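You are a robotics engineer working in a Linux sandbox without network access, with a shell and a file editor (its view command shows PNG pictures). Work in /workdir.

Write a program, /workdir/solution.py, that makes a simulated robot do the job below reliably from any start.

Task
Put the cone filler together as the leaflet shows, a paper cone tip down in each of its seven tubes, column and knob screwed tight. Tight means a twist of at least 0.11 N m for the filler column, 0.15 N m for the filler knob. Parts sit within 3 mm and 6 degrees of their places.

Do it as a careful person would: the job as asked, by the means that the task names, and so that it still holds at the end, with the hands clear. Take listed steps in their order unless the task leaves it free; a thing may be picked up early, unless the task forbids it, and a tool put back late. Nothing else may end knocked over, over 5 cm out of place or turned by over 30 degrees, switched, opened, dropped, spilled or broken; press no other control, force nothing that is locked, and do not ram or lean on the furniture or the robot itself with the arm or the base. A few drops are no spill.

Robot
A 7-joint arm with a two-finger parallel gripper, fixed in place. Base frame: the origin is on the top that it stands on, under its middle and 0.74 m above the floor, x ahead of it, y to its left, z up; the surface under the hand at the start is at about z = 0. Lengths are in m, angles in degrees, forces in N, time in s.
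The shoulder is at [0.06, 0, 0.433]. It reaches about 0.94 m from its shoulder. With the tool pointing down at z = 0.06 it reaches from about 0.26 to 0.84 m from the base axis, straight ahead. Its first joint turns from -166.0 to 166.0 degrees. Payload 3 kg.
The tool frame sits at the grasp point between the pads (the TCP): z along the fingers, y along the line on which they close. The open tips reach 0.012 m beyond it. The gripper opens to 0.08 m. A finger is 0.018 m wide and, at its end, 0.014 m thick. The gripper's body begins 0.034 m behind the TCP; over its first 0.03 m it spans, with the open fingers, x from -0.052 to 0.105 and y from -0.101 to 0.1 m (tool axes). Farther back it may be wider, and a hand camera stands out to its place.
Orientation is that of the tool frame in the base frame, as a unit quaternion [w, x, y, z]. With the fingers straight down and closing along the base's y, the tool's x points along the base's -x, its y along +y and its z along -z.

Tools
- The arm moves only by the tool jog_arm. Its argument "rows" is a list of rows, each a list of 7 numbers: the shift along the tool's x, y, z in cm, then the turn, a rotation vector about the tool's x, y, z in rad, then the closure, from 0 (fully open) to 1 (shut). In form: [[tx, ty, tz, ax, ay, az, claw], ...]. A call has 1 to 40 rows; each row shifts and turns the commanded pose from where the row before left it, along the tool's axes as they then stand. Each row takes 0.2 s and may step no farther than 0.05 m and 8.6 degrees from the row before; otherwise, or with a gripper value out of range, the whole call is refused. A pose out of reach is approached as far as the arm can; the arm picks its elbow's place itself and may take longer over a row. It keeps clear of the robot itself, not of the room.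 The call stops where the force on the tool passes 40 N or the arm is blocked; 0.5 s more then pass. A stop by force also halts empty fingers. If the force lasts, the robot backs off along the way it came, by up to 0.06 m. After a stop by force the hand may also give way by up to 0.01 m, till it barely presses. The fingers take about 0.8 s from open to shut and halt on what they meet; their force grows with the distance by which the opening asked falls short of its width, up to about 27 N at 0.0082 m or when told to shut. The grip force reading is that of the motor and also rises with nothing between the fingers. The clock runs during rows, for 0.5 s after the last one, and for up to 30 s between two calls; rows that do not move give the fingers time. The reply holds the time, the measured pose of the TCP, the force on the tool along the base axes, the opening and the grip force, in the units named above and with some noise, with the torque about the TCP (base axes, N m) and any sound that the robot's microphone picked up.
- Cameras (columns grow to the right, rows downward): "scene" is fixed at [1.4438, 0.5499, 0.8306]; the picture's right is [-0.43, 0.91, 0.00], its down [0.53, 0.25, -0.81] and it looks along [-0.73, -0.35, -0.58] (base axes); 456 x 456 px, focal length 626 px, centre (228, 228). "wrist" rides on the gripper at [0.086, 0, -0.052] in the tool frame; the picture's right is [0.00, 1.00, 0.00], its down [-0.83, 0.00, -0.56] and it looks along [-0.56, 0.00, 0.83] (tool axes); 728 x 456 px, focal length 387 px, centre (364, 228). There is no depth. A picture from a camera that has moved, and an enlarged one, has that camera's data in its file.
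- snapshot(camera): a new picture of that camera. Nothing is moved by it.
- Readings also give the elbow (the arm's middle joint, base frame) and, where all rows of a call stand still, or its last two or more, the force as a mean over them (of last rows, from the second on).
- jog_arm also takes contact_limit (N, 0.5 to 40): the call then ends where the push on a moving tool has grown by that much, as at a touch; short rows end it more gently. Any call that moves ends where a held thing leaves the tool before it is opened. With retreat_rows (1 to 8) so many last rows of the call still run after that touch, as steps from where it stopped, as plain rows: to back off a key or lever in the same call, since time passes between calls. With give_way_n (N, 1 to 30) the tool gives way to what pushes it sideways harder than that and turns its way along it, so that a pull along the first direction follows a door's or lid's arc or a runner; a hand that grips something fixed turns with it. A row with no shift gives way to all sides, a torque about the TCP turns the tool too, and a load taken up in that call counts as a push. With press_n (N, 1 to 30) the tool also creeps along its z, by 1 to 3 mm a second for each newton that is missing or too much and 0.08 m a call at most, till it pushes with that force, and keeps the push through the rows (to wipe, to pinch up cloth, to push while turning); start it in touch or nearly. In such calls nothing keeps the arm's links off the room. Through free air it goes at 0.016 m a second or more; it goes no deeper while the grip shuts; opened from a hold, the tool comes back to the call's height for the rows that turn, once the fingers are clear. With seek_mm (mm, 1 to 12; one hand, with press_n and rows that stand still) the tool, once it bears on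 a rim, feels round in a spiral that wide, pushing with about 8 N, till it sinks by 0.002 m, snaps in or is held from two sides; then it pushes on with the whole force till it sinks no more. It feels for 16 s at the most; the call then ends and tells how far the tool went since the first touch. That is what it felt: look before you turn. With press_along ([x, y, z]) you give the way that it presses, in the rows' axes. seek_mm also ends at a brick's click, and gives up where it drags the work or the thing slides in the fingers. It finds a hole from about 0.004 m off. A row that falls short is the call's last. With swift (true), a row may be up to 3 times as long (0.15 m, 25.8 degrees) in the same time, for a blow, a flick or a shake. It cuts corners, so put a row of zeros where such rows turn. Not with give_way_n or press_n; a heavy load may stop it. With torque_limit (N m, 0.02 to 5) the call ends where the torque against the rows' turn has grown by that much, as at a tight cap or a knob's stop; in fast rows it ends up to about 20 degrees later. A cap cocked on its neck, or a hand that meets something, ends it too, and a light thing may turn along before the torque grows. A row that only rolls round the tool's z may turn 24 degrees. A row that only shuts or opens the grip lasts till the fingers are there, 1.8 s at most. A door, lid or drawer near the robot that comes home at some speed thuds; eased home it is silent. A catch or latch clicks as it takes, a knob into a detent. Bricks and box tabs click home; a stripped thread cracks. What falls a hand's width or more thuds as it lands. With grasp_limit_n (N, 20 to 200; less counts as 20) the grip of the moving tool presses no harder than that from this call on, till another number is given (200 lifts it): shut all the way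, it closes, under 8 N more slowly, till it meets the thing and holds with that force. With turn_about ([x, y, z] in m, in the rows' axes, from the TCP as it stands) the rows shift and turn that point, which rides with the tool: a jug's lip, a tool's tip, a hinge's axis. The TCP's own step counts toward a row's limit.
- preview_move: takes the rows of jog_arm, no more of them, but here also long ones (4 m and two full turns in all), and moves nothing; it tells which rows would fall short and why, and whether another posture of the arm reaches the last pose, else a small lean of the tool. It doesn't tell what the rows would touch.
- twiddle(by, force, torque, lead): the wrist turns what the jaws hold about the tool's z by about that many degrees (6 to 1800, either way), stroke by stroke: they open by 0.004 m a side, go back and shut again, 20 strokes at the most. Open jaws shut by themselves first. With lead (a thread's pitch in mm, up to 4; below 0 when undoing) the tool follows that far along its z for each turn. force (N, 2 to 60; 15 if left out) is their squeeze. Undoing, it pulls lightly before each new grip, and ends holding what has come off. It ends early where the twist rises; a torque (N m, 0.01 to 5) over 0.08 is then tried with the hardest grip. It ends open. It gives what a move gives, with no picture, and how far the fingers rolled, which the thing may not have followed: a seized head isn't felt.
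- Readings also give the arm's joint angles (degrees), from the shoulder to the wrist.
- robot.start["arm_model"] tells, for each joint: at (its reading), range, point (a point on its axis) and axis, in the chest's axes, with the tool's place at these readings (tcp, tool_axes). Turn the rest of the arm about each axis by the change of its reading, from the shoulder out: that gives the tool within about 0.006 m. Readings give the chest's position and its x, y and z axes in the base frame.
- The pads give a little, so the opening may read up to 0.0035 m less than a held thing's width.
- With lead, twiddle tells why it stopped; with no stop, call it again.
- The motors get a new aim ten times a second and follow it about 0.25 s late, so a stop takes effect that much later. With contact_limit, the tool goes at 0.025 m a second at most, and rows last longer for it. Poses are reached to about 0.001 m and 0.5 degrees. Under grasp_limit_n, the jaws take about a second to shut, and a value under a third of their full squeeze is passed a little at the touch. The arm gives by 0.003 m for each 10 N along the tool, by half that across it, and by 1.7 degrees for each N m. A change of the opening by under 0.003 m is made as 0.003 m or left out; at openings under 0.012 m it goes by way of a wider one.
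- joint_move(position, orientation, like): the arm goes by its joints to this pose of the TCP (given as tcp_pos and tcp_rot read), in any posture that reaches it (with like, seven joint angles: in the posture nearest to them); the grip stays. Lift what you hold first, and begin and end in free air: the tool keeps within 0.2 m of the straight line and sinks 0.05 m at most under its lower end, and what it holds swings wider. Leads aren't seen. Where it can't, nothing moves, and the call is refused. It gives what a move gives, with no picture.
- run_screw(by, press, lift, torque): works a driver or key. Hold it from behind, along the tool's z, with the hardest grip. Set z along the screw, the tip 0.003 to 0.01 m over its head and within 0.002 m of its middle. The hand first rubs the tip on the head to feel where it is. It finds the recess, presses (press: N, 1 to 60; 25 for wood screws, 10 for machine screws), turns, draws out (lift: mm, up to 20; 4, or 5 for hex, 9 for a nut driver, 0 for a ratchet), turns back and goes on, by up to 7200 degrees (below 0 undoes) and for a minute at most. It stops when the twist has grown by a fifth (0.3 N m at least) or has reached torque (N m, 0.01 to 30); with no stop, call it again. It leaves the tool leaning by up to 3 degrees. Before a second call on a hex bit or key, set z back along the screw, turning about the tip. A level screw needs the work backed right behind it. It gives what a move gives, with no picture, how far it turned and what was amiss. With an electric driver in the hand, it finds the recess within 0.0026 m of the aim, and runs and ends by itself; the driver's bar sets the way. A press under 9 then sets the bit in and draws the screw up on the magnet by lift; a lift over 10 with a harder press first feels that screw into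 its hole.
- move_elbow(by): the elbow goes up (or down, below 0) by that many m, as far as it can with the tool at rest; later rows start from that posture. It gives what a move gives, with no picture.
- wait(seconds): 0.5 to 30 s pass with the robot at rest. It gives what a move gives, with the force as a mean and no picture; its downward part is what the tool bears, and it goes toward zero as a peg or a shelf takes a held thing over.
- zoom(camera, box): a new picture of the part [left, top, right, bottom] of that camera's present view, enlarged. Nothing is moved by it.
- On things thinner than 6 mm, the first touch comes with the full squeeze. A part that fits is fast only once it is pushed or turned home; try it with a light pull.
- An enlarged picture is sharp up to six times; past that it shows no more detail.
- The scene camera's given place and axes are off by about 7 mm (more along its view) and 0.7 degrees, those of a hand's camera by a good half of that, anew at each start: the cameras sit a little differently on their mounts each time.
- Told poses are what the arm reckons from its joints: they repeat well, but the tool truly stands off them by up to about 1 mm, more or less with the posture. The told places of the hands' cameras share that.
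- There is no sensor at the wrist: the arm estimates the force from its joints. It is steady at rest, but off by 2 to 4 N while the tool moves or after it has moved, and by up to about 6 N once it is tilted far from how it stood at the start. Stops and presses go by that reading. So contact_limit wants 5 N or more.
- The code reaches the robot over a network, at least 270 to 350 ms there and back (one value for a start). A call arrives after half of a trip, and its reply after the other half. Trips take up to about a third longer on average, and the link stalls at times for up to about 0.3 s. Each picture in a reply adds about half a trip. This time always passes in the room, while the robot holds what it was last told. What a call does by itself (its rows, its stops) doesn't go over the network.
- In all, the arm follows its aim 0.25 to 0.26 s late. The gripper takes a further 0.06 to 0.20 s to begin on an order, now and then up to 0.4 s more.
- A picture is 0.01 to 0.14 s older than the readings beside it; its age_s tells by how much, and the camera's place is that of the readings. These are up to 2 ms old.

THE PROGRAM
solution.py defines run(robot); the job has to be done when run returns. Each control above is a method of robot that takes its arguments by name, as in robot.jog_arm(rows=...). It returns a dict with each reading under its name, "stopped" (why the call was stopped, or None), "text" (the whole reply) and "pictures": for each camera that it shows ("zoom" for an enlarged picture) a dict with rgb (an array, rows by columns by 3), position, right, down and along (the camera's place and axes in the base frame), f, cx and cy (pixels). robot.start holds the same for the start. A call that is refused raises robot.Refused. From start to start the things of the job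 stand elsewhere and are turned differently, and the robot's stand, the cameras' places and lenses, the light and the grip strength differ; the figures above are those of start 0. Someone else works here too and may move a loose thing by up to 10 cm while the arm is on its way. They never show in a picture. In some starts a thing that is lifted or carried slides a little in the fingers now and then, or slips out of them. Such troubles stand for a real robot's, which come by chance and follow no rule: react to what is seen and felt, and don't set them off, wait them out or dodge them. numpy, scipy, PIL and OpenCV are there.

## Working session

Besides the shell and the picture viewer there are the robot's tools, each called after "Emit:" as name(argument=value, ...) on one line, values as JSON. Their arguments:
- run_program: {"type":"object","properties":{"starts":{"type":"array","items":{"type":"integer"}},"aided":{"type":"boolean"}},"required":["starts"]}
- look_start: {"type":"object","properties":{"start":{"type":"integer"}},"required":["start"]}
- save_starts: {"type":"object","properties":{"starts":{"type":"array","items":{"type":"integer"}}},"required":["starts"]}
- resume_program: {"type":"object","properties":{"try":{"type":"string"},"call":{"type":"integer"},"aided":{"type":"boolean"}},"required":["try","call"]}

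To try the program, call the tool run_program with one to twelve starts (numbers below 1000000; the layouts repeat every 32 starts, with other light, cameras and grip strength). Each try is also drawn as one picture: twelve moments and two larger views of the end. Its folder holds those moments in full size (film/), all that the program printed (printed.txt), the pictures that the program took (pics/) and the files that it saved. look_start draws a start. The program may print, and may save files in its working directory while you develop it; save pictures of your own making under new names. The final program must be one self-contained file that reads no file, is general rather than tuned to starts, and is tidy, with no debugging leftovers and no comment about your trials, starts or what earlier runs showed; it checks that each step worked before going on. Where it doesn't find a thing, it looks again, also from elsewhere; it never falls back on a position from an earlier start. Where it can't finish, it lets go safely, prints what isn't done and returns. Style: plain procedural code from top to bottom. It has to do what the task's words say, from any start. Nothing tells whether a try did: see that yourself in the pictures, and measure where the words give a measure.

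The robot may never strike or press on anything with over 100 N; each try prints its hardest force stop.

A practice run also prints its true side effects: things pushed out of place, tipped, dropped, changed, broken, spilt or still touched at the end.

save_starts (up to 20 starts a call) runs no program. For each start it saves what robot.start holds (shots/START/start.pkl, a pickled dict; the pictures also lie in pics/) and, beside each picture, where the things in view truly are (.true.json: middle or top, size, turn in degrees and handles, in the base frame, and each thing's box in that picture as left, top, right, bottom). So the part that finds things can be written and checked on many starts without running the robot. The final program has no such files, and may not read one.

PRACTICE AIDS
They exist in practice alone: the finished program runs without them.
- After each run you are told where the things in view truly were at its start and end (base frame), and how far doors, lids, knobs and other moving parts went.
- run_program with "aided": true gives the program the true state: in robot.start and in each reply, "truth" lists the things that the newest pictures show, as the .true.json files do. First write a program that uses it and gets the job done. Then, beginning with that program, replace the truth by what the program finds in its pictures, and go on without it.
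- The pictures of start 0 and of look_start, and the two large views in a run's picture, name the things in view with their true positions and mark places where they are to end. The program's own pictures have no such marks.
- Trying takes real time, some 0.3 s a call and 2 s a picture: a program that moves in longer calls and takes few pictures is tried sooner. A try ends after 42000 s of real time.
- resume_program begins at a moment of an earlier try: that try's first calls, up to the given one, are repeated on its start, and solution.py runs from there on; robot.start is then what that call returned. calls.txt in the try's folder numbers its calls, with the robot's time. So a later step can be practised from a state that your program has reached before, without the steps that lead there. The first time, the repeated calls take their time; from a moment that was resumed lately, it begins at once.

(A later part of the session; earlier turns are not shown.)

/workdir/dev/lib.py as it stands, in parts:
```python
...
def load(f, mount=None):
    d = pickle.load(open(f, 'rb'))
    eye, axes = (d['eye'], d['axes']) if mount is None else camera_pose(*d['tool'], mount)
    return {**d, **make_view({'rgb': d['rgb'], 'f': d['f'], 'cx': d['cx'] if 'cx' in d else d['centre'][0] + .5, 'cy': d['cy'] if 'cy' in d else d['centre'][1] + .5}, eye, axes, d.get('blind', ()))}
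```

Emit:
run_program(starts=[34,38,1,9,10,11], aided=true)

```text
start 34: the program ran to its end; ended at 1090 s after 495 calls; force stops 0; side effects: none; picture: runs/041_start34/film.png
truly, at the start (base frame, m): filler base middle [0.267, -0.371, 0.017], turned -137.0 degrees; guide disc middle [0.455, -0.541, 0.011], turned -10.0 degrees; cone tube middle [0.581, -0.422, 0.059], turned 127.0 degrees; paper cone middle [0.328, -0.144, 0.061], turned 121.0 degrees; cone tube middle [0.556, -0.388, 0.059], turned 127.0 degrees; paper cone middle [0.306, -0.108, 0.061], turned 121.0 degrees; cone tube middle [0.531, -0.355, 0.059], turned 127.0 degrees; paper cone middle [0.284, -0.072, 0.061], turned 121.0 degrees; cone tube middle [0.505, -0.321, 0.059], turned 127.0 degrees; paper cone middle [0.262, -0.036, 0.061], turned 121.0 degrees; cone tube middle [0.529, -0.435, 0.059], turned 127.0 degrees; paper cone middle [0.274, -0.152, 0.061], turned 121.0 degrees; cone tube middle [0.503, -0.402, 0.059], turned 127.0 degrees; paper cone middle [0.252, -0.116, 0.061], turned 121.0 degrees; cone tube middle [0.478, -0.368, 0.059], turned 127.0 degrees; paper cone middle [0.231, -0.08, 0.061], turned 121.0 degrees
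truly, at the end (base frame, m): filler base middle [0.264, -0.371, 0.017], turned -139.0 degrees; guide disc middle [0.264, -0.371, 0.073], turned 15.0 degrees; cone tube middle [0.292, -0.403, 0.063], turned -172.0 degrees; paper cone middle [0.307, -0.37, 0.069], turned 105.0 degrees; cone tube middle [0.226, -0.391, 0.063], turned -94.0 degrees; paper cone middle [0.291, -0.337, 0.069], turned 132.0 degrees; cone tube middle [0.252, -0.329, 0.063], turned 163.0 degrees; paper cone middle [0.224, -0.352, 0.069], turned -2.0 degrees; cone tube middle [0.307, -0.369, 0.063], turned 22.0 degrees; paper cone middle [0.257, -0.412, 0.069], turned 64.0 degrees; cone tube middle [0.255, -0.413, 0.063], turned -161.0 degrees; paper cone middle [0.253, -0.329, 0.069], turned -54.0 degrees; cone tube middle [0.224, -0.354, 0.063], turned -5.0 degrees; paper cone middle [0.224, -0.39, 0.069], turned 71.0 degrees; cone tube middle [0.289, -0.336, 0.063], turned -116.0 degrees; paper cone middle [0.29, -0.405, 0.069], turned 94.0 degrees
The cone filler is put together.

start 38: the program ran to its end; ended at 1089 s after 490 calls; force stops 0; side effects: none; picture: runs/041_start38/film.png
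truly, at the start (base frame, m): filler base middle [0.428, -0.12, 0.017], turned -94.0 degrees; guide disc middle [0.213, -0.059, 0.011], turned 157.0 degrees; cone tube middle [0.157, -0.231, 0.059], turned -32.0 degrees; paper cone middle [0.671, -0.23, 0.061], turned 2.0 degrees; cone tube middle [0.193, -0.253, 0.059], turned -32.0 degrees; paper cone middle [0.713, -0.229, 0.061], turned 2.0 degrees; cone tube middle [0.229, -0.275, 0.059], turned -32.0 degrees; paper cone middle [0.755, -0.227, 0.061], turned 2.0 degrees; cone tube middle [0.264, -0.297, 0.059], turned -32.0 degrees; paper cone middle [0.796, -0.226, 0.061], turned 2.0 degrees; cone tube middle [0.201, -0.199, 0.059], turned -32.0 degrees; paper cone middle [0.69, -0.179, 0.061], turned 2.0 degrees; cone tube middle [0.237, -0.221, 0.059], turned -32.0 degrees; paper cone middle [0.732, -0.178, 0.061], turned 2.0 degrees; cone tube middle [0.273, -0.243, 0.059], turned -32.0 degrees; paper cone middle [0.774, -0.177, 0.061], turned 2.0 degrees
truly, at the end (base frame, m): filler base middle [0.43, -0.122, 0.017], turned -97.0 degrees; guide disc middle [0.43, -0.122, 0.073], turned 108.0 degrees; cone tube middle [0.453, -0.159, 0.063], turned 36.0 degrees; paper cone middle [0.461, -0.094, 0.069], turned -27.0 degrees; cone tube middle [0.389, -0.136, 0.063], turned -78.0 degrees; paper cone middle [0.395, -0.098, 0.069], turned -28.0 degrees; cone tube middle [0.394, -0.1, 0.063], turned -150.0 degrees; paper cone middle [0.415, -0.161, 0.069], turned -90.0 degrees; cone tube middle [0.46, -0.093, 0.063], turned 68.0 degrees; paper cone middle [0.472, -0.128, 0.069], turned -16.0 degrees; cone tube middle [0.473, -0.127, 0.063], turned -56.0 degrees; paper cone middle [0.427, -0.08, 0.069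], turned -49.0 degrees; cone tube middle [0.416, -0.163, 0.063], turned -66.0 degrees; paper cone middle [0.388, -0.136, 0.069], turned 64.0 degrees; paper cone middle [0.452, -0.16, 0.069], turned 18.0 degrees; filling dish middle [0.43, -0.123, 0.129], turned 55.0 degrees
The cone filler is put together.

start 1: the program ran to its end; ended at 1267 s after 567 calls; force stops 0; side effects: none; picture: runs/041_start1/film.png
truly, at the start (base frame, m): filler base middle [0.07, -0.529, 0.017], turned 13.0 degrees; guide disc middle [-0.017, -0.754, 0.011], turned -25.0 degrees; cone tube middle [0.196, -0.81, 0.059], turned 98.0 degrees; paper cone middle [0.254, -0.393, 0.061], turned 92.0 degrees; cone tube middle [0.19, -0.768, 0.059], turned 98.0 degrees; paper cone middle [0.252, -0.351, 0.061], turned 92.0 degrees; cone tube middle [0.184, -0.726, 0.059], turned 98.0 degrees; paper cone middle [0.25, -0.309, 0.061], turned 92.0 degrees; cone tube middle [0.179, -0.685, 0.059], turned 98.0 degrees; paper cone middle [0.249, -0.267, 0.061], turned 92.0 degrees; cone tube middle [0.143, -0.796, 0.059], turned 98.0 degrees; paper cone middle [0.203, -0.374, 0.061], turned 92.0 degrees; cone tube middle [0.138, -0.754, 0.059], turned 98.0 degrees; paper cone middle [0.201, -0.332, 0.061], turned 92.0 degrees; cone tube middle [0.132, -0.712, 0.059], turned 98.0 degrees; paper cone middle [0.2, -0.29, 0.061], turned 92.0 degrees
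truly, at the end (base frame, m): filler base middle [0.07, -0.529, 0.017], turned 13.0 degrees; guide disc middle [0.07, -0.53, 0.073], turned 7.0 degrees; cone tube middle [0.094, -0.565, 0.063], turned -124.0 degrees; paper cone middle [0.112, -0.534, 0.069], turned 120.0 degrees; cone tube middle [0.03, -0.545, 0.063], turned -93.0 degrees; paper cone middle [0.064, -0.487, 0.069], turned 104.0 degrees; cone tube middle [0.064, -0.488, 0.063], turned 161.0 degrees; paper cone middle [0.034, -0.507, 0.069], turned 15.0 degrees; cone tube middle [0.113, -0.533, 0.063], turned -157.0 degrees; paper cone middle [0.056, -0.57, 0.069], turned 26.0 degrees; cone tube middle [0.057, -0.57, 0.063], turned -133.0 degrees; paper cone middle [0.101, -0.499, 0.069], turned 128.0 degrees; cone tube middle [0.033, -0.508, 0.063], turned -177.0 degrees; paper cone middle [0.03, -0.545, 0.069], turned 62.0 degrees; paper cone middle [0.093, -0.566, 0.069], turned 48.0 degrees; filling dish middle [0.07, -0.53, 0.129], turned 102.0 degrees
Setback: the disc slipped out of the fingers
Setback: the tube slipped out of the fingers
The cone filler is put together.

start 9: the program ran to its end; ended at 1146 s after 529 calls; force stops 0; side effects: none; picture: runs/041_start9/film.png
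truly, at the start (base frame, m): filler base middle [0.5, -0.032, 0.017], turned 84.0 degrees; guide disc middle [0.772, -0.064, 0.011], turned 76.0 degrees; cone tube middle [0.784, 0.107, 0.059], turned 168.0 degrees; paper cone middle [0.34, 0.147, 0.061], turned 167.0 degrees; cone tube middle [0.743, 0.116, 0.059], turned 168.0 degrees; paper cone middle [0.299, 0.156, 0.061], turned 167.0 degrees; cone tube middle [0.702, 0.125, 0.059], turned 168.0 degrees; paper cone middle [0.258, 0.166, 0.061], turned 167.0 degrees; cone tube middle [0.661, 0.134, 0.059], turned 168.0 degrees; paper cone middle [0.217, 0.175, 0.061], turned 167.0 degrees; cone tube middle [0.753, 0.063, 0.059], turned 168.0 degrees; paper cone middle [0.308, 0.103, 0.061], turned 167.0 degrees; cone tube middle [0.712, 0.071, 0.059], turned 168.0 degrees; paper cone middle [0.267, 0.112, 0.061], turned 167.0 degrees; cone tube middle [0.671, 0.08, 0.059], turned 168.0 degrees; paper cone middle [0.226, 0.122, 0.061], turned 167.0 degrees
truly, at the end (base frame, m): filler base middle [0.5, -0.032, 0.017], turned 84.0 degrees; guide disc middle [0.501, -0.032, 0.073], turned 84.0 degrees; cone tube middle [0.537, -0.054, 0.063], turned 20.0 degrees; paper cone middle [0.541, -0.019, 0.069], turned 147.0 degrees; cone tube middle [0.471, -0.063, 0.063], turned -69.0 degrees; paper cone middle [0.515, 0.008, 0.069], turned 146.0 degrees; cone tube middle [0.477, 0.004, 0.063], turned 180.0 degrees; paper cone middle [0.459, -0.028, 0.069], turned -93.0 degrees; cone tube middle [0.541, -0.017, 0.063], turned -136.0 degrees; paper cone middle [0.504, -0.075, 0.069], turned 58.0 degrees; cone tube middle [0.506, -0.075, 0.063], turned -135.0 degrees; paper cone middle [0.478, 0.004, 0.069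], turned -143.0 degrees; cone tube middle [0.458, -0.028, 0.063], turned 11.0 degrees; paper cone middle [0.471, -0.063, 0.069], turned 91.0 degrees; cone tube middle [0.514, 0.009, 0.063], turned -91.0 degrees; paper cone middle [0.536, -0.056, 0.069], turned 137.0 degrees
Setback: the disc is not where it was
The cone filler is put together.

start 10: the program ran to its end; ended at 1170 s after 538 calls; force stops 0; side effects: none; picture: runs/041_start10/film.png
truly, at the start (base frame, m): filler base middle [0.526, 0.047, 0.017], turned 174.0 degrees; guide disc middle [0.818, 0.015, 0.011], turned -109.0 degrees; cone tube middle [0.816, 0.21, 0.059], turned -175.0 degrees; paper cone middle [0.299, 0.222, 0.061], turned -168.0 degrees; cone tube middle [0.774, 0.207, 0.059], turned -175.0 degrees; paper cone middle [0.258, 0.213, 0.061], turned -168.0 degrees; cone tube middle [0.732, 0.203, 0.059], turned -175.0 degrees; paper cone middle [0.217, 0.205, 0.061], turned -168.0 degrees; cone tube middle [0.69, 0.2, 0.059], turned -175.0 degrees; paper cone middle [0.176, 0.196, 0.061], turned -168.0 degrees; cone tube middle [0.799, 0.158, 0.059], turned -175.0 degrees; paper cone middle [0.289, 0.169, 0.061], turned -168.0 degrees; cone tube middle [0.757, 0.155, 0.059], turned -175.0 degrees; paper cone middle [0.248, 0.16, 0.061], turned -168.0 degrees; cone tube middle [0.715, 0.151, 0.059], turned -175.0 degrees; paper cone middle [0.207, 0.151, 0.061], turned -168.0 degrees
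truly, at the end (base frame, m): filler base middle [0.526, 0.047, 0.017], turned 174.0 degrees; guide disc middle [0.526, 0.048, 0.073], turned -86.0 degrees; cone tube middle [0.556, 0.016, 0.063], turned 35.0 degrees; paper cone middle [0.569, 0.051, 0.069], turned 156.0 degrees; cone tube middle [0.489, 0.026, 0.063], turned -82.0 degrees; paper cone middle [0.55, 0.084, 0.069], turned 146.0 degrees; cone tube middle [0.513, 0.088, 0.063], turned -13.0 degrees; paper cone middle [0.486, 0.063, 0.069], turned -130.0 degrees; cone tube middle [0.569, 0.051, 0.063], turned -151.0 degrees; paper cone middle [0.519, 0.006, 0.069], turned 111.0 degrees; cone tube middle [0.52, 0.006, 0.063], turned -151.0 degrees; paper cone middle [0.513, 0.088, 0.069], turned -151.0 degrees; paper cone middle [0.489, 0.026, 0.069], turned 84.0 degrees; cone tube middle [0.55, 0.083, 0.063], turned -108.0 degrees; paper cone middle [0.556, 0.017, 0.069], turned 163.0 degrees; filling dish middle [0.526, 0.048, 0.129], turned 166.0 degrees
Setback: the dish slipped out of the fingers
The cone filler is put together.

start 11: the program ran to its end; ended at 1177 s after 525 calls; force stops 0; side effects: none; picture: runs/041_start11/film.png
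truly, at the start (base frame, m): filler base middle [0.028, -0.448, 0.017], turned 82.0 degrees; guide disc middle [-0.027, -0.682, 0.011], turned 88.0 degrees; cone tube middle [0.226, -0.729, 0.059], turned 108.0 degrees; paper cone middle [0.257, -0.333, 0.061], turned 81.0 degrees; cone tube middle [0.213, -0.689, 0.059], turned 108.0 degrees; paper cone middle [0.264, -0.291, 0.061], turned 81.0 degrees; cone tube middle [0.2, -0.65, 0.059], turned 108.0 degrees; paper cone middle [0.27, -0.25, 0.061], turned 81.0 degrees; cone tube middle [0.187, -0.61, 0.059], turned 108.0 degrees; paper cone middle [0.277, -0.208, 0.061], turned 81.0 degrees; cone tube middle [0.172, -0.725, 0.059], turned 108.0 degrees; paper cone middle [0.211, -0.304, 0.061], turned 81.0 degrees; cone tube middle [0.159, -0.685, 0.059], turned 108.0 degrees; paper cone middle [0.218, -0.262, 0.061], turned 81.0 degrees; cone tube middle [0.146, -0.645, 0.059], turned 108.0 degrees; paper cone middle [0.224, -0.221, 0.061], turned 81.0 degrees
truly, at the end (base frame, m): filler base middle [0.028, -0.447, 0.017], turned 82.0 degrees; guide disc middle [0.028, -0.447, 0.073], turned 127.0 degrees; cone tube middle [0.062, -0.474, 0.063], turned 11.0 degrees; paper cone middle [0.07, -0.438, 0.069], turned 40.0 degrees; cone tube middle [-0.005, -0.474, 0.063], turned -78.0 degrees; paper cone middle [0.047, -0.408, 0.069], turned 46.0 degrees; cone tube middle [0.01, -0.409, 0.063], turned 3.0 degrees; paper cone middle [-0.013, -0.438, 0.069], turned -3.0 degrees; cone tube middle [0.07, -0.438, 0.063], turned -152.0 degrees; paper cone middle [0.027, -0.49, 0.069], turned 38.0 degrees; cone tube middle [0.028, -0.49, 0.063], turned -131.0 degrees; paper cone middle [0.011, -0.409, 0.069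], turned -22.0 degrees; cone tube middle [-0.014, -0.438, 0.063], turned 9.0 degrees; paper cone middle [-0.005, -0.474, 0.069], turned 49.0 degrees; paper cone middle [0.062, -0.474, 0.069], turned 47.0 degrees; filling dish middle [0.028, -0.447, 0.129], turned 68.0 degrees
Setback: the cone does not seem to sit right
The cone filler is put together.
```

```bash
cd /workdir && cat dev/st.py; python3 dev/st.py 041; grep -h -E "TROUBLE|SLID|NOT IN|REFUSED" runs/041*/log.txt | cut -c1-200
```

```text
import sys,glob,re,collections,numpy as np
D=collections.defaultdict(list)
for r in sys.argv[1:]:
  for f in glob.glob(f'/workdir/runs/{r}*/log.txt'):
    for l in open(f):
        m=re.match(r'(SEATED|sight|mouth|filler seen|review|stray) ?(\w+)?(?: None| \d)? (?:[\d.]+ )?([\d.]+) ?(\[.*?\])?',l) if not l.startswith('held') else re.match(r'(held) (\w+) \d score ([\d.]+) moved (\[.*?\])',l)
        if m: D[m[1],m[2] if m[1]!='filler seen' else ''].append((float(m[3]), eval(m[4]) if m[4] else [0,0,0]))
for k in sorted(D):
    s=np.array([x[0] for x in D[k]]); o=np.array([x[1] for x in D[k]])
    print('%-18s n%3d low'%(' '.join(k),len(s)),np.sort(s)[:4],'med %.2f'%np.median(s),'xy',np.sort(np.hypot(o[:,0],o[:,1]))[-3:].round(1),'z',np.percentile(o[:,2],[0,100]))
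SEATED column      n  6 low [0.58 0.59 0.62 0.67] med 0.65 xy [0.6 0.7 0.7] z [-0.1  0.4]
SEATED cone        n 42 low [0.77 0.79 0.79 0.83] med 0.95 xy [1.8 1.9 2. ] z [-0.5  0.2]
SEATED disc        n  6 low [0.82 0.84 0.85 0.85] med 0.85 xy [0.5 0.6 1. ] z [0.  1.3]
SEATED dish        n  6 low [0.65 0.67 0.67 0.71] med 0.69 xy [0.4 0.4 0.9] z [-0.4  0.2]
SEATED knob        n  6 low [0.7  0.72 0.73 0.78] med 0.76 xy [0.5 3.4 3.7] z [0.5 1.8]
SEATED tube        n 42 low [0.59 0.6  0.61 0.64] med 0.72 xy [1.4 1.4 1.4] z [-0.7  1.6]
filler seen        n 12 low [0.   0.   0.   0.88] med 0.93 xy [0. 0. 0.] z [0. 0.]
held column        n 13 low [0.54 0.54 0.55 0.56] med 0.60 xy [0.6 0.7 1.8] z [ 0.  30.3]
held cone          n 42 low [0.33 0.36 0.45 0.46] med 0.58 xy [0.9 1.  1.2] z [-1.6  1.1]
held disc          n  6 low [0.61 0.63 0.7  0.7 ] med 0.70 xy [0.6 0.8 1.3] z [-0.8  0.5]
held dish          n  6 low [0.7  0.71 0.73 0.76] med 0.74 xy [0.3 0.4 0.4] z [0.1 0.5]
held knob          n  7 low [0.27 0.36 0.39 0.56] med 0.56 xy [0.3 2.2 2.3] z [-1.5  2.1]
held tube          n 84 low [0.43 0.51 0.51 0.52] med 0.64 xy [1.  1.1 1.7] z [-0.7  2.5]
mouth base         n 13 low [0.85 0.86 0.86 0.91] med 0.93 xy [0.4 0.4 1.2] z [-0.5  0.4]
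mouth disc         n 84 low [0.36 0.44 0.46 0.48] med 0.70 xy [1.5 1.5 1.6] z [0.  1.9]
mouth dish         n  7 low [0.61 0.63 0.64 0.67] med 0.67 xy [0.6 0.8 0.8] z [-0.9  0.2]
mouth tube         n 42 low [0.63 0.65 0.67 0.67] med 0.81 xy [1.4 1.5 1.6] z [-0.3  1.6]
review cone        n 54 low [0.45 0.46 0.51 0.53] med 0.90 xy [2.1 2.2 2.7] z [-12.   0.]
review disc        n  2 low [0.11 0.15] med 0.13 xy [2.5 3. ] z [-12. -11.]
review dish        n  1 low [0.14] med 0.14 xy [1.6] z [-1. -1.]
review tube        n 56 low [0.1  0.11 0.57 0.6 ] med 0.71 xy [1.8 3.  3.9] z [-2. 35.]
sight column       n 12 low [0.59 0.65 0.66 0.67] med 0.68 xy [2.9 3.8 4.2] z [0. 0.]
sight cone         n 84 low [0.68 0.72 0.73 0.74] med 0.82 xy [1.6 1.6 1.7] z [0. 0.]
sight disc         n 15 low [0.15 0.79 0.8  0.82] med 0.85 xy [ 1.3  1.6 16.1] z [0. 0.]
sight dish         n 14 low [0.77 0.77 0.78 0.79] med 0.81 xy [1.2 1.3 1.7] z [-0.1  0. ]
sight knob         n 12 low [0.81 0.82 0.85 0.86] med 0.89 xy [2.1 2.5 2.7] z [0. 0.]
sight tube         n 86 low [0.58 0.59 0.61 0.63] med 0.75 xy [1.2 1.3 2. ] z [0. 0.]
TROUBLE the disc slipped out of the fingers
TROUBLE the tube slipped out of the fingers
held tube 2 score 0.64 moved [-0.7, 0.1, 2.5] turned [ 0.  -0.3  0. ] offset [-24.8, 0.1, 99.9] SLID
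TROUBLE the dish slipped out of the fingers
held knob 1 score 0.74 moved [2.3, -0.0, -1.5] turned [ 0.   0.1 -0. ] offset [2.0, -0.0, 18.7] SLID
NOT IN
held knob 2 score 0.76 moved [-2.2, -0.2, 2.1] turned [-0.  -7.5 -0. ] offset [-0.2, -0.2, 20.8] SLID
held column 2 score 0.57 moved [-1.8, -0.0, 30.3] turned [-0.  -0.1  0. ] offset [-2.4, -0.0, 127.5] SLID
TROUBLE the cone does not seem to sit right
TROUBLE the disc is not where it was
```

View /workdir/runs/041_start11/film.png

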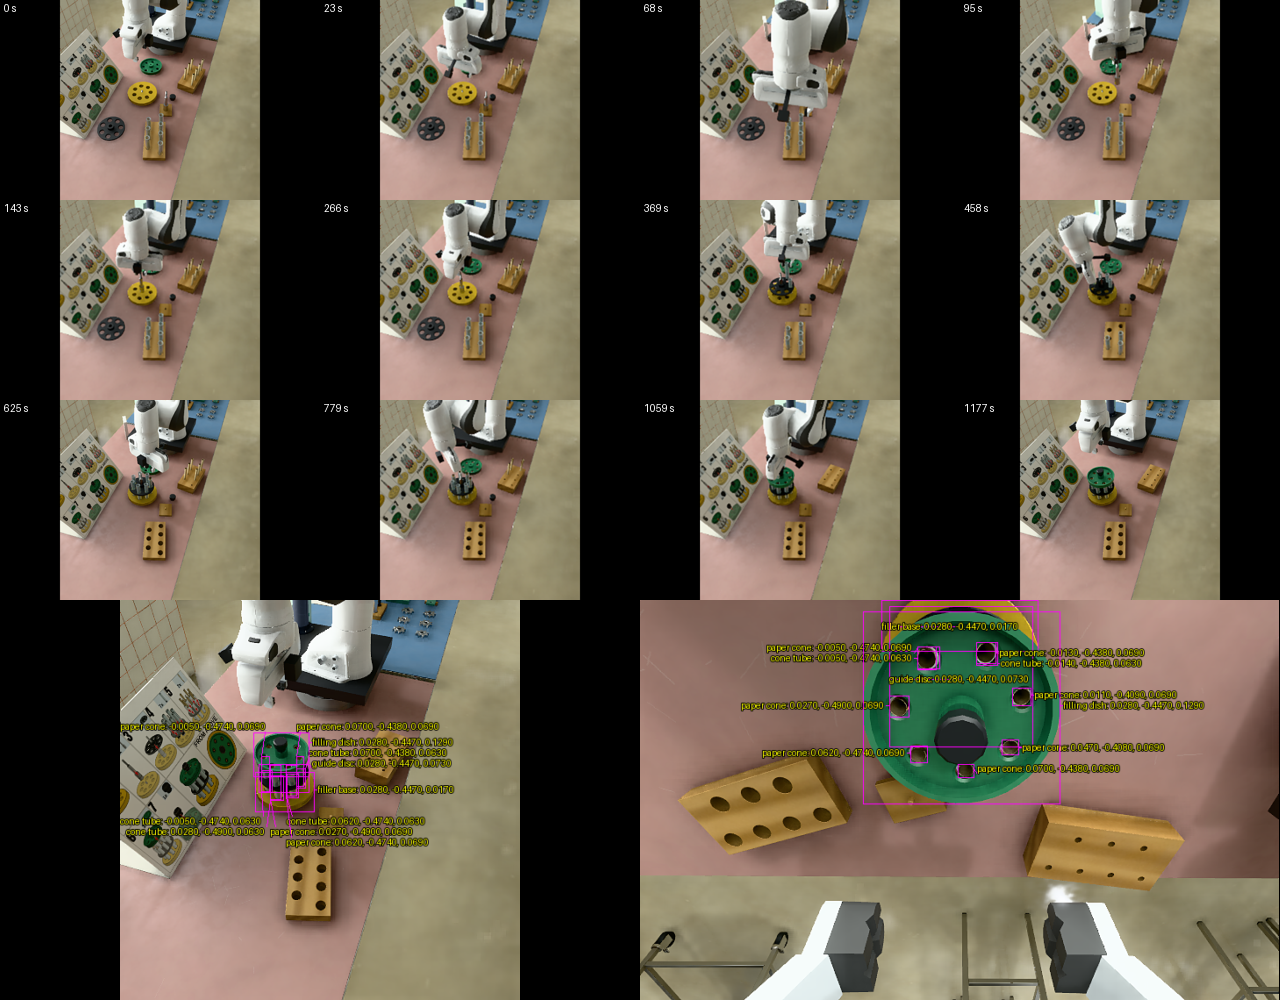

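```bash
cd /workdir && for r in runs/041*; do echo $r; grep -E "^(review cone|SEATED cone)" $r/log.txt | awk '{printf "%s:%s ", substr($1,1,1), ($1=="review"?$4:$3)} END {print ""}'; grep -E "^(review tube)" $r/log.txt | awk '{printf "%s ", $4} END {print ""}';  grep -E "^(SEATED knob|held knob|FOOT|filler [0-9]|base )" $r/log.txt | cut -c1-120; done
```

```text
runs/041_start1
r:0.51 r:0.54 r:0.54 r:0.61 r:0.46 S:0.83 S:0.85 S:0.86 S:0.97 S:0.97 S:0.94 S:0.97 r:0.93 r:0.92 r:0.92 r:0.95 r:0.92 r:0.93 r:0.92 
0.73 0.68 0.74 0.78 0.76 0.1 0.11 0.68 0.64 0.64 0.7 0.67 0.6 0.6 
FOOT [-0.4, 0.4, 26.7]
base 0.83 [-0.1, 0.6, -0.1] 0.0
filler 0.88 [-0.1, -0.9, -0.3] -0.0
filler 0.6 [0.3, -1.2, -0.4] 0.4
filler 0.62 [0.2, -1.2, 0.1] 0.1
held knob 1 score 0.27 moved [0.3, -0.0, -0.6] turned [-0.   0.8  0. ] offset [-0.1, -0.0, 19.4] 
FOOT [-0.2, 1.0, 149.7]
SEATED knob 0.78 [0.1, -0.4, 0.5] 0.0
runs/041_start10
S:0.95 S:0.96 S:0.93 S:0.94 S:0.97 S:0.98 S:0.98 r:0.9 r:0.86 r:0.84 r:0.87 r:0.93 r:0.94 r:0.9 
0.7 0.73 0.71 0.73 0.78 0.74 0.75 
FOOT [-0.3, -0.4, 26.5]
base 0.82 [0.3, 0.2, 0.5] 0.0
filler 0.62 [0.3, 0.2, -0.3] -0.2
filler 0.61 [0.3, 0.3, -0.7] -0.1
held knob 1 score 0.74 moved [2.3, -0.0, -1.5] turned [ 0.   0.1 -0. ] offset [2.0, -0.0, 18.7] SLID
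FOOT [0.2, -2.4, 153.2]
held knob 2 score 0.76 moved [-2.2, -0.2, 2.1] turned [-0.  -7.5 -0. ] offset [-0.2, -0.2, 20.8] SLID
FOOT [0.2, -2.3, 151.5]
SEATED knob 0.86 [0.1, -0.5, 0.7] -6.6
runs/041_start11
S:0.77 r:0.88 r:0.55 r:0.62 r:0.58 r:0.53 r:0.54 r:0.45 S:0.84 S:0.97 S:0.95 S:0.95 S:0.95 S:0.96 r:0.86 r:0.9 r:0.89 r:0.87 r:0.91 r:0.83 r:0.86 
0.72 0.75 0.76 0.76 0.79 0.78 0.79 0.73 0.72 0.72 0.7 0.68 0.71 0.77 
FOOT [-0.4, -0.8, 24.8]
base 0.81 [-0.0, 0.7, 0.1] 0.0
filler 0.66 [0.2, -0.8, -0.5] -0.3
filler 0.61 [0.2, -0.6, -0.1] -0.3
held knob 1 score 0.63 moved [0.1, 0.0, -0.0] turned [-0. -0. -0.] offset [-0.6, 0.0, 20.3] 
FOOT [0.6, -1.0, 150.5]
SEATED knob 0.84 [-0.2, -0.3, 0.6] -17.3
runs/041_start34
S:0.95 S:0.95 S:0.97 S:0.97 S:0.98 S:0.98 S:0.98 r:0.95 r:0.93 r:0.93 r:0.96 r:0.96 r:0.94 r:0.93 
0.68 0.7 0.71 0.7 0.67 0.66 0.57 
FOOT [0.7, -0.3, 27.0]
base 0.86 [0.1, 0.1, 0.3] 0.0
filler 0.61 [-0.3, -0.1, -0.3] -0.2
held knob 1 score 0.39 moved [0.3, -0.0, 0.2] turned [ 0.   0.7 -0. ] offset [-0.1, -0.0, 20.6] 
FOOT [-1.3, 2.1, 150.9]
SEATED knob 0.73 [-3.7, -0.0, 1.6] -4.7
runs/041_start38
S:0.89 S:0.88 S:0.86 S:0.88 S:0.79 S:0.79 S:0.84 r:0.89 r:0.89 r:0.9 r:0.88 r:0.89 r:0.87 r:0.9 
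0.7 0.71 0.65 0.69 0.72 0.74 0.7 
FOOT [0.3, -0.1, 26.5]
base 0.87 [-0.5, -0.1, -0.0] -0.1
filler 0.63 [0.4, 0.2, -0.0] -0.1
held knob 1 score 0.56 moved [-0.0, -0.1, -0.2] turned [-0. -0.  0.] offset [-0.4, -0.1, 20.0] 
FOOT [0.5, -1.8, 151.2]
SEATED knob 0.7 [1.5, -3.0, 1.8] 4.7
runs/041_start9
S:0.96 S:0.93 S:0.95 S:0.94 S:0.97 S:0.98 S:0.97 r:0.94 r:0.92 r:0.9 r:0.9 r:0.92 r:0.93 r:0.92 
0.71 0.77 0.71 0.74 0.68 0.64 0.7 
FOOT [-0.0, 0.2, 26.8]
base 0.88 [-0.5, 0.5, -0.1] -0.0
filler 0.88 [0.5, -0.4, 0.4] -0.0
filler 0.62 [0.9, -0.7, 0.1] 0.0
held knob 1 score 0.36 moved [0.2, 0.2, -0.1] turned [-0. -0. -0.] offset [-10.8, 0.2, 20.3] 
FOOT [0.1, -0.8, 150.1]
SEATED knob 0.72 [-0.0, -0.4, 1.4] -20.2
```

```bash
cd /workdir && cat dev/v.py; cat dev/lib.py | head -50; tail -42 runs/041_start34/log.txt | cut -c1-230
```

```text
import sys
from lib import *
fs=sorted(glob.glob(f'/workdir/runs/{sys.argv[1]}*/*look.pkl')); idx=eval(sys.argv[2]) if len(sys.argv)>2 else range(len(fs))
show([pickle.load(open(fs[i],'rb'))['rgb'] for i in idx], int(sys.argv[3]) if len(sys.argv)>3 else 2, float(sys.argv[4]) if len(sys.argv)>4 else 1)
import glob, pickle, json, time, sys
from PIL import Image
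def log(*a): pass
def mm(v): return np.round(np.asarray(v) * 1000, 1).tolist()
for f in sorted(glob.glob('/workdir/src/[0-9]*.py')): exec(compile(open(f).read(), f, 'exec'))
def overlay(view, items, sc=1):
    im = cv2.resize(view['rgb'], None, fx=sc, fy=sc, interpolation=cv2.INTER_CUBIC)
    for o, p, F in items:
        for u in trace(view, o, np.array(p)[None], F)[0][0]:
            if abs(u).max() < 5000: cv2.circle(im, (int((u[0] + .5) * sc), int((u[1] + .5) * sc)), 1, (0, 255, 255), -1)
    return im
def show(ims, cols=2, sc=1, name='m'):
    if sc != 1: ims = [cv2.resize(i, None, fx=sc, fy=sc, interpolation=cv2.INTER_AREA) for i in ims]
    w = max(i.shape[1] for i in ims); h = max(i.shape[0] for i in ims)
    M = Image.new('RGB', (w * cols, h * ((len(ims) + cols - 1) // cols)))
    for k, i in enumerate(ims): M.paste(Image.fromarray(i), (w * (k % cols), h * (k // cols)))
    M.save(f'/workdir/tmp/{name}.png')
def truth(i, name):
    return [t for t in json.load(open(f'/workdir/shots/{i % 32}/pics/000_scene.true.json'))['things'] if t['name'] == name]
def load(f, mount=None):
    d = pickle.load(open(f, 'rb'))
    eye, axes = (d['eye'], d['axes']) if mount is None else camera_pose(*d['tool'], mount)
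    return {**d, **make_view({'rgb': d['rgb'], 'f': d['f'], 'cx': d['cx'] if 'cx' in d else d['centre'][0] + .5, 'cy': d['cy'] if 'cy' in d else d['centre'][1] + .5}, eye, axes, d.get('blind', ()))}
  #463 jog_ t880 [267.3, -371.5, 171.0, 35.2, -0.4] q [-68, 13, 6, 151, -3, 17, -94] F [0.9, 1.1, -2.4] M [0.13, -0.16, 0.04] w 0.031 27.6 NOT stopped in row 4: the force on the tool changed by as much as was asked; the commanded 
  #464 jog_ t880 [267.2, -372.4, 173.7, 35.2, -0.5] q [-68, 12, 6, 151, -3, 17, -94] F [-0.4, -0.1, -0.8] M [-0.09, -0.13, 0.01] w 0.031 27.6  
  #465 jog_ t882 [266.8, -372.4, 172.1, 35.2, -0.4] q [-68, 13, 6, 151, -3, 17, -94] F [-0.8, 0.4, -1.1] M [-0.06, -0.09, 0.03] w 0.031 27.7 NOT stopped in row 3: the force on the tool changed by as much as was asked; the commande
lowered [-0.4, -0.3, 9.5]
  TEXT jog_arm mean force: [-0.48, 0.55, 5.95] | joints allow a turn about the tool's z of: [260.0, -160.0] | the tool went since the first touch: [-0.0013, 0.0028, -0.0005]
  #466 jog_ t899 [265.6, -369.7, 171.5, 35.2, -0.6] q [-68, 12, 6, 152, -2, 15, -95] F [6.2, -6.6, 4.5] M [-0.26, -0.13, -0.03] w 0.031 28.0 NOT 
FOOT [-1.3, 2.1, 150.9]
  #467 jog_ t900 [266.2, -370.4, 171.4, 35.4, -0.9] q [-68, 13, 7, 151, -2, 16, -95] F [6.1, -7.1, 5.1] M [-0.15, -0.35, -0.03] w 0.031 27.9  
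  #468 jog_ t901 [265.8, -369.9, 171.5, 35.4, -0.9] q [-68, 12, 7, 151, -2, 16, -96] F [5.9, -8.9, 6.1] M [-0.11, -0.27, 0.04] w 0.031 27.8  
  #469 jog_ t902 [265.5, -370.0, 171.6, 35.5, -1.0] q [-68, 12, 7, 151, -2, 16, -96] F [7.3, -7.4, 6.1] M [-0.09, -0.3, 0.04] w 0.031 27.8  
settled [-1.4, 2.1, 151.0]
  #470 jog_ t907 [264.8, -369.1, 171.8, -44.7, -0.6] q [-50, 12, -9, 152, 8, 16, -23] F [4.3, -6.4, 6.7] M [0.18, -0.45, 0.09] w 0.031 27.8 NOT 
  #471 jog_ t909 [266.2, -370.2, 171.8, -44.7, -0.6] q [-50, 12, -9, 152, 8, 16, -23] F [-1.1, -1.0, -1.0] M [0.17, -0.18, -0.06] w 0.0439 0.1  
  #472 jog_ t911 [262.5, -366.2, 168.6, -5.2, 0.8] q [-57, 12, -4, 152, 1, 16, -56] F [0.4, 0.2, -0.5] M [-0.02, -0.07, 0.06] w 0.0439 0.0 NOT 
  #473 jog_ t913 [265.1, -369.4, 173.4, 35.2, -0.1] q [-65, 12, 4, 151, -2, 17, -95] F [-2.0, 1.2, -0.9] M [-0.26, -0.23, -0.05] w 0.0439 0.1  
  #474 jog_ t914 [265.4, -369.1, 171.1, 35.0, -0.1] q [-65, 12, 4, 151, -2, 16, -94] F [-2.9, -0.8, -2.1] M [0.06, -0.34, -0.01] w 0.0439 0.1  
  TEXT twiddle mean force: [-0.48, 0.21, 0.78] | fingers rolled: 900.0 | strokes: 6
  #475 twid t972 [266.4, -371.5, 167.8, -145.0, 0.4] q [-22, 17, -33, 150, 32, 18, 61] F [-0.3, 0.1, 0.8] M [-0.12, -0.1, 0.05] w 0.0473 0.1 NOT 
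  #476 jog_ t975 [264.7, -369.0, 170.8, -54.6, -0.5] q [-40, 13, -18, 151, 15, 16, -18] F [0.8, 0.7, -1.7] M [-0.02, -0.03, -0.05] w 0.0473 0.1  
  #477 jog_ t978 [265.0, -369.3, 170.3, 35.7, -0.0] q [-57, 12, -3, 152, 2, 16, -98] F [-0.6, -0.9, -0.4] M [0.12, -0.17, 0.0] w 0.0473 0.1  
  #478 jog_ t979 [264.9, -369.3, 168.9, 35.5, -0.0] q [-57, 13, -3, 151, 2, 16, -98] F [-1.1, 0.3, 0.5] M [0.03, -0.14, -0.05] w 0.0473 0.0  
  TEXT twiddle mean force: [-0.8, -0.03, -0.13] | fingers rolled: 900.0 | strokes: 6
  #479 twid t1037 [266.6, -371.3, 166.3, -145.2, -0.5] q [-18, 18, -36, 149, 34, 18, 60] F [-0.7, 0.2, 0.0] M [-0.11, 0.0, 0.03] w 0.0473 0.1 NOT 
  #480 jog_ t1040 [265.4, -369.1, 167.9, -54.8, -0.3] q [-37, 14, -20, 151, 17, 16, -19] F [-1.3, 0.8, -1.6] M [-0.2, -0.17, -0.1] w 0.0473 0.0  
  #481 jog_ t1044 [265.5, -368.6, 167.5, 35.4, 0.1] q [-56, 13, -4, 152, 3, 15, -99] F [-1.7, -0.7, 0.3] M [-0.01, -0.21, -0.04] w 0.0473 0.0  
  #482 jog_ t1045 [265.5, -368.7, 166.1, 35.2, 0.1] q [-56, 13, -4, 152, 4, 15, -99] F [0.0, 0.2, -0.5] M [-0.13, 0.01, 0.02] w 0.0473 0.1  
  TEXT twiddle mean force: [-2.78, -0.07, 0.09] | fingers rolled: 280.0 | strokes: 4 | stopped: the twist at the wrist rose to the torque asked for
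  #483 twid t1075 [266.9, -371.4, 164.6, -25.4, -0.2] q [-44, 14, -14, 150, 14, 16, -46] F [-2.8, 0.0, 0.1] M [-0.02, -0.23, 0.08] w 0.0473 0.0 NOT the twist at the wrist rose to the torque asked for
  #484 jog_ t1076 [265.5, -369.3, 166.4, 5.4, -0.1] q [-50, 14, -9, 151, 9, 16, -73] F [-1.2, -0.7, -0.3] M [0.14, -0.21, 0.08] w 0.0473 0.0  
  #485 jog_ t1078 [265.3, -369.4, 166.0, 35.6, -0.0] q [-56, 13, -4, 151, 4, 15, -99] F [-2.6, 0.5, -1.2] M [-0.11, -0.34, -0.13] w 0.0473 0.1  
  #486 jog_ t1079 [265.1, -369.3, 163.9, 35.4, -0.0] q [-56, 14, -4, 151, 4, 15, -99] F [-1.7, 0.4, -0.8] M [-0.12, -0.19, -0.04] w 0.0473 0.0  
  #487 jog_ t1081 [265.9, -370.7, 164.3, 35.4, 0.1] q [-56, 14, -4, 151, 4, 15, -99] F [2.6, -4.1, 0.6] M [-0.06, 0.08, 0.1] w 0.0302 28.4  
  #488 jog_ t1082 [264.4, -371.1, 164.1, 32.9, 0.0] q [-55, 14, -5, 151, 4, 16, -97] F [-0.4, 1.8, 0.5] M [-0.18, 0.06, -0.04] w 0.0302 27.9 NOT stopped in row 3: the torque grew by the amount asked; the commanded pose is now the 
  #489 jog_ t1083 [264.5, -371.1, 164.0, 33.4, 0.1] q [-56, 14, -5, 151, 4, 16, -97] F [0.0, 0.8, -0.1] M [-0.17, -0.05, 0.05] w 0.0473 0.1  
  #490 jog_ t1085 [264.6, -371.1, 234.5, 33.4, 0.1] q [-54, 1, -7, 152, 0, 27, -94] F [-0.4, 1.1, -1.8] M [-0.2, 0.0, -0.05] w 0.0473 0.0  
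  look 99
SEATED knob 0.73 [-3.7, -0.0, 1.6] -4.7
MARK knob 491 cpu 64
  #492 jog_ t1087 [264.7, -371.1, 234.3, 33.4, 0.1] q [-54, 1, -7, 152, 0, 27, -94] F [-0.4, 1.2, -2.0] M [-0.21, 0.0, -0.05] w 0.0473 0.0  
  #493 jog_ t1088 [265.0, -371.0, 264.8, 33.4, 0.1] q [-54, -4, -7, 152, -1, 32, -94] F [-0.1, 1.0, -1.4] M [-0.21, -0.04, 0.14] w 0.0473 0.2  
  #494 jog_ t1089 [264.7, -370.3, 294.2, 33.4, 0.1] q [-54, -8, -7, 151, -2, 37, -93] F [-0.7, -1.5, -0.1] M [0.06, -0.2, 0.05] w 0.0473 0.1  
  #495 jog_ t1090 [264.6, -370.2, 299.9, 33.4, 0.1] q [-54, -9, -7, 151, -2, 38, -93] F [-1.5, -0.7, -0.9] M [0.0, -0.29, 0.1] w 0.0473 0.1  
```

```bash
cd /workdir && python3 -c "
import pickle
d=pickle.load(open('runs/041_start34/099_look.pkl','rb'))
t=d['truth']
th=t['things'] if isinstance(t,dict) else t
print(t.keys() if isinstance(t,dict) else '')
for x in th[:4]: print(x)
print([x['name'] for x in th])
"; ls runs/041_start34 | grep -v pkl; cd dev; python3 v.py 041_start34 "[98,99]" 2 1
```

```text
{'name': 'filler base', 'centre': [0.264, -0.371, 0.017], 'size': [0.15, 0.15, 0.034], 'yaw': -139.0, 'tilt': 0, 'foot_top_z': [0.0, 0.034]}
{'name': 'guide disc', 'centre': [0.264, -0.371, 0.073], 'size': [0.121, 0.124, 0.022], 'yaw': 15.0, 'tilt': 0, 'foot_top_z': [0.062, 0.084]}
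{'name': 'cone tube', 'centre': [0.292, -0.403, 0.063], 'size': [0.019, 0.019, 0.105], 'yaw': -172.0, 'tilt': 0, 'foot_top_z': [0.01, 0.115]}
{'name': 'paper cone', 'centre': [0.307, -0.37, 0.069], 'size': [0.012, 0.012, 0.109], 'yaw': 105.0, 'tilt': 0, 'foot_top_z': [0.014, 0.123]}
['filler base', 'guide disc', 'cone tube', 'paper cone', 'cone tube', 'paper cone', 'cone tube', 'paper cone', 'cone tube', 'paper cone', 'cone tube', 'paper cone', 'cone tube', 'paper cone', 'cone tube', 'paper cone']
calls.txt
film
film.png
log.txt
pics
printed.txt
solution.py
```

View /workdir/tmp/m.png

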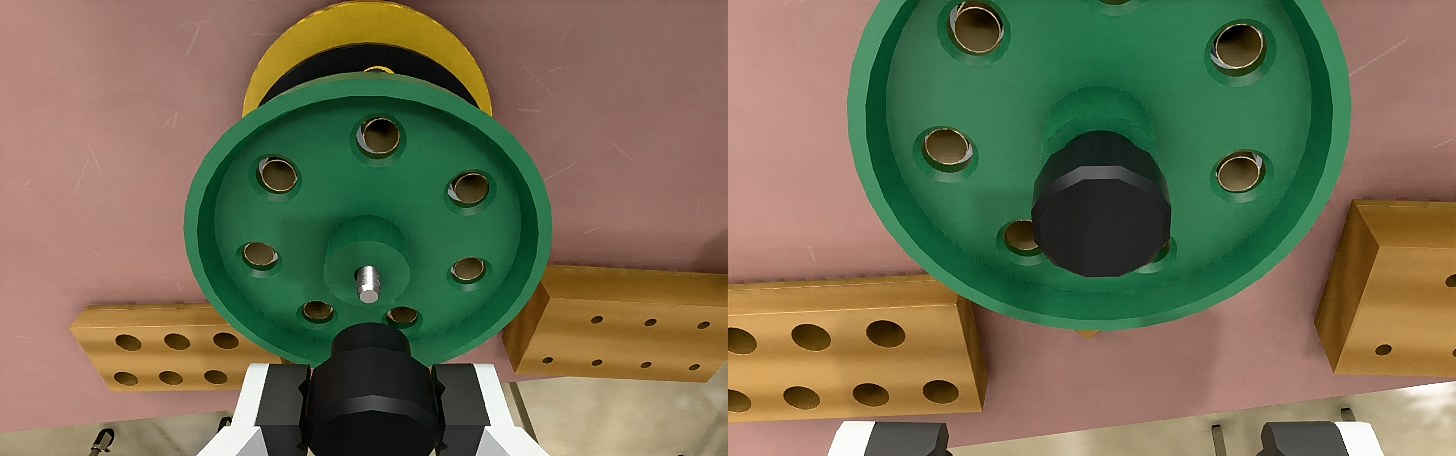

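```bash
cd /workdir && for r in 041_start1 041_start10 041_start9; do echo == $r; grep -B4 -A1 -E "TROUBLE" runs/$r/log.txt | cut -c1-170; grep -E "^(disc|dish) \[" runs/$r/log.txt | cut -c1-150; done
```

```text
== 041_start1
way 4.1 0.203 22.9
  #88 join t251 [-16.5, -755.9, 203.8, -95.9, 0.0] q [-95, 54, -2, 69, 2, 57, -1] F [-1.6, -0.5, -3.8] M [-0.09, -0.15, -0.12] w 0.0239 0.1  
  TEXT joint_move heard: thud | stopped: the held thing left the tool; the commanded pose is now the measured one
  #89 LOST t252 [-17.0, -755.4, 203.8] 0.0 the held thing left the tool; the commanded pose is now the measured one
TROUBLE the disc slipped out of the fingers
MARK trouble89 89 cpu 18
--
sight tube 0.76 [-0.2, -0.0, 0.0] [143.2, -796.4, 6.0]
  #264 jog_ t564 [143.5, -796.3, 106.2, -191.8, 21.1] q [-89, 75, 2, 47, 23, 55, 91] F [0.6, 1.3, -0.4] M [-0.03, -0.04, -0.12] w 0.0279 0.1  
  #265 jog_ t566 [143.5, -796.4, 106.4, -192.2, 21.0] q [-88, 75, 2, 47, 23, 55, 91] F [1.1, 0.7, 0.2] M [0.02, 0.04, -0.05] w 0.0181 35.2  
  #266 LOST t568 [143.7, -796.4, 140.6] 0.0 stopped in row 4: the held thing left the tool; the commanded pose is now the measured one
TROUBLE the tube slipped out of the fingers
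MARK trouble266 266 cpu 39
disc [0.92, 0.17, 0.16, 0.14, 0.13, 0.1, 0.1] [[-15.5, -756.5, 0.0]]
dish [0.85, 0.27, 0.16, 0.13, 0.12, 0.12, 0.08] [[49.2, -309.2, 0.0]]
disc [0.9, 0.15, 0.14, 0.13, 0.13, 0.1, 0.09] [[-13.5, -757.9, 0.0]]
dish [0.87, 0.26, 0.18, 0.16, 0.12, 0.09, 0.08] [[49.2, -309.2, 0.0]]
dish [0.84, 0.27, 0.13, 0.13, 0.12, 0.11, 0.1] [[49.2, -309.3, 0.0]]
== 041_start10
sight dish 0.79 [0.1, -0.1, -0.1] [282.7, 17.5, -0.1]
  #434 jog_ t836 [282.8, 17.5, 25.0, 4.9, 7.2] q [42, 41, -14, 152, 116, 14, -91] F [2.0, -0.4, 1.9] M [-0.07, 0.32, 0.17] w 0.0451 0.1  
  #435 jog_ t837 [283.0, 17.7, 25.1, 4.9, 7.2] q [42, 41, -14, 152, 116, 14, -91] F [2.2, -0.6, 2.0] M [0.03, 0.31, 0.15] w 0.0294 19.8  
  #436 LOST t839 [282.9, 17.6, 60.4] 0.0 stopped in row 4: the held thing left the tool; the commanded pose is now the measured one
TROUBLE the dish slipped out of the fingers
MARK trouble436 436 cpu 56
disc [0.83, 0.18, 0.17, 0.17, 0.16, 0.13, 0.1] [[817.0, 15.2, 0.0]]
dish [0.85, 0.27, 0.18, 0.17, 0.16, 0.14, 0.13] [[282.2, 18.5, 0.0]]
dish [0.87, 0.31, 0.18, 0.15, 0.15, 0.14, 0.1] [[281.9, 18.0, 0.0]]
== 041_start9
  #82 join t251 [773.5, -63.9, 178.0, 66.9, -0.1] q [-6, 48, 2, 85, -1, 48, -71] F [0.6, -0.6, -1.0] M [-0.01, 0.1, 0.06] w 0.0452 0.0  
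  #83 join t252 [773.1, -63.6, 88.0, 67.0, -0.2] q [-6, 58, 2, 80, -2, 41, -71] F [-0.5, -0.9, -0.9] M [-0.01, -0.03, 0.0] w 0.0452 0.0  
  look 22
sight disc 0.15 [4.8, -15.4, -0.0] [778.0, -79.2, -0.0]
TROUBLE the disc is not where it was
MARK trouble84 84 cpu 19
disc [0.88, 0.2, 0.19, 0.14, 0.13, 0.12, 0.11] [[773.2, -63.7, 0.0]]
dish [0.87, 0.17, 0.17, 0.13, 0.13, 0.11, 0.1] [[289.2, -29.7, 0.0]]
disc [0.86, 0.19, 0.15, 0.14, 0.13, 0.13, 0.13] [[795.4, -129.9, 0.0]]
dish [0.86, 0.23, 0.22, 0.17, 0.17, 0.14, 0.12] [[289.4, -29.2, 0.0]]
```

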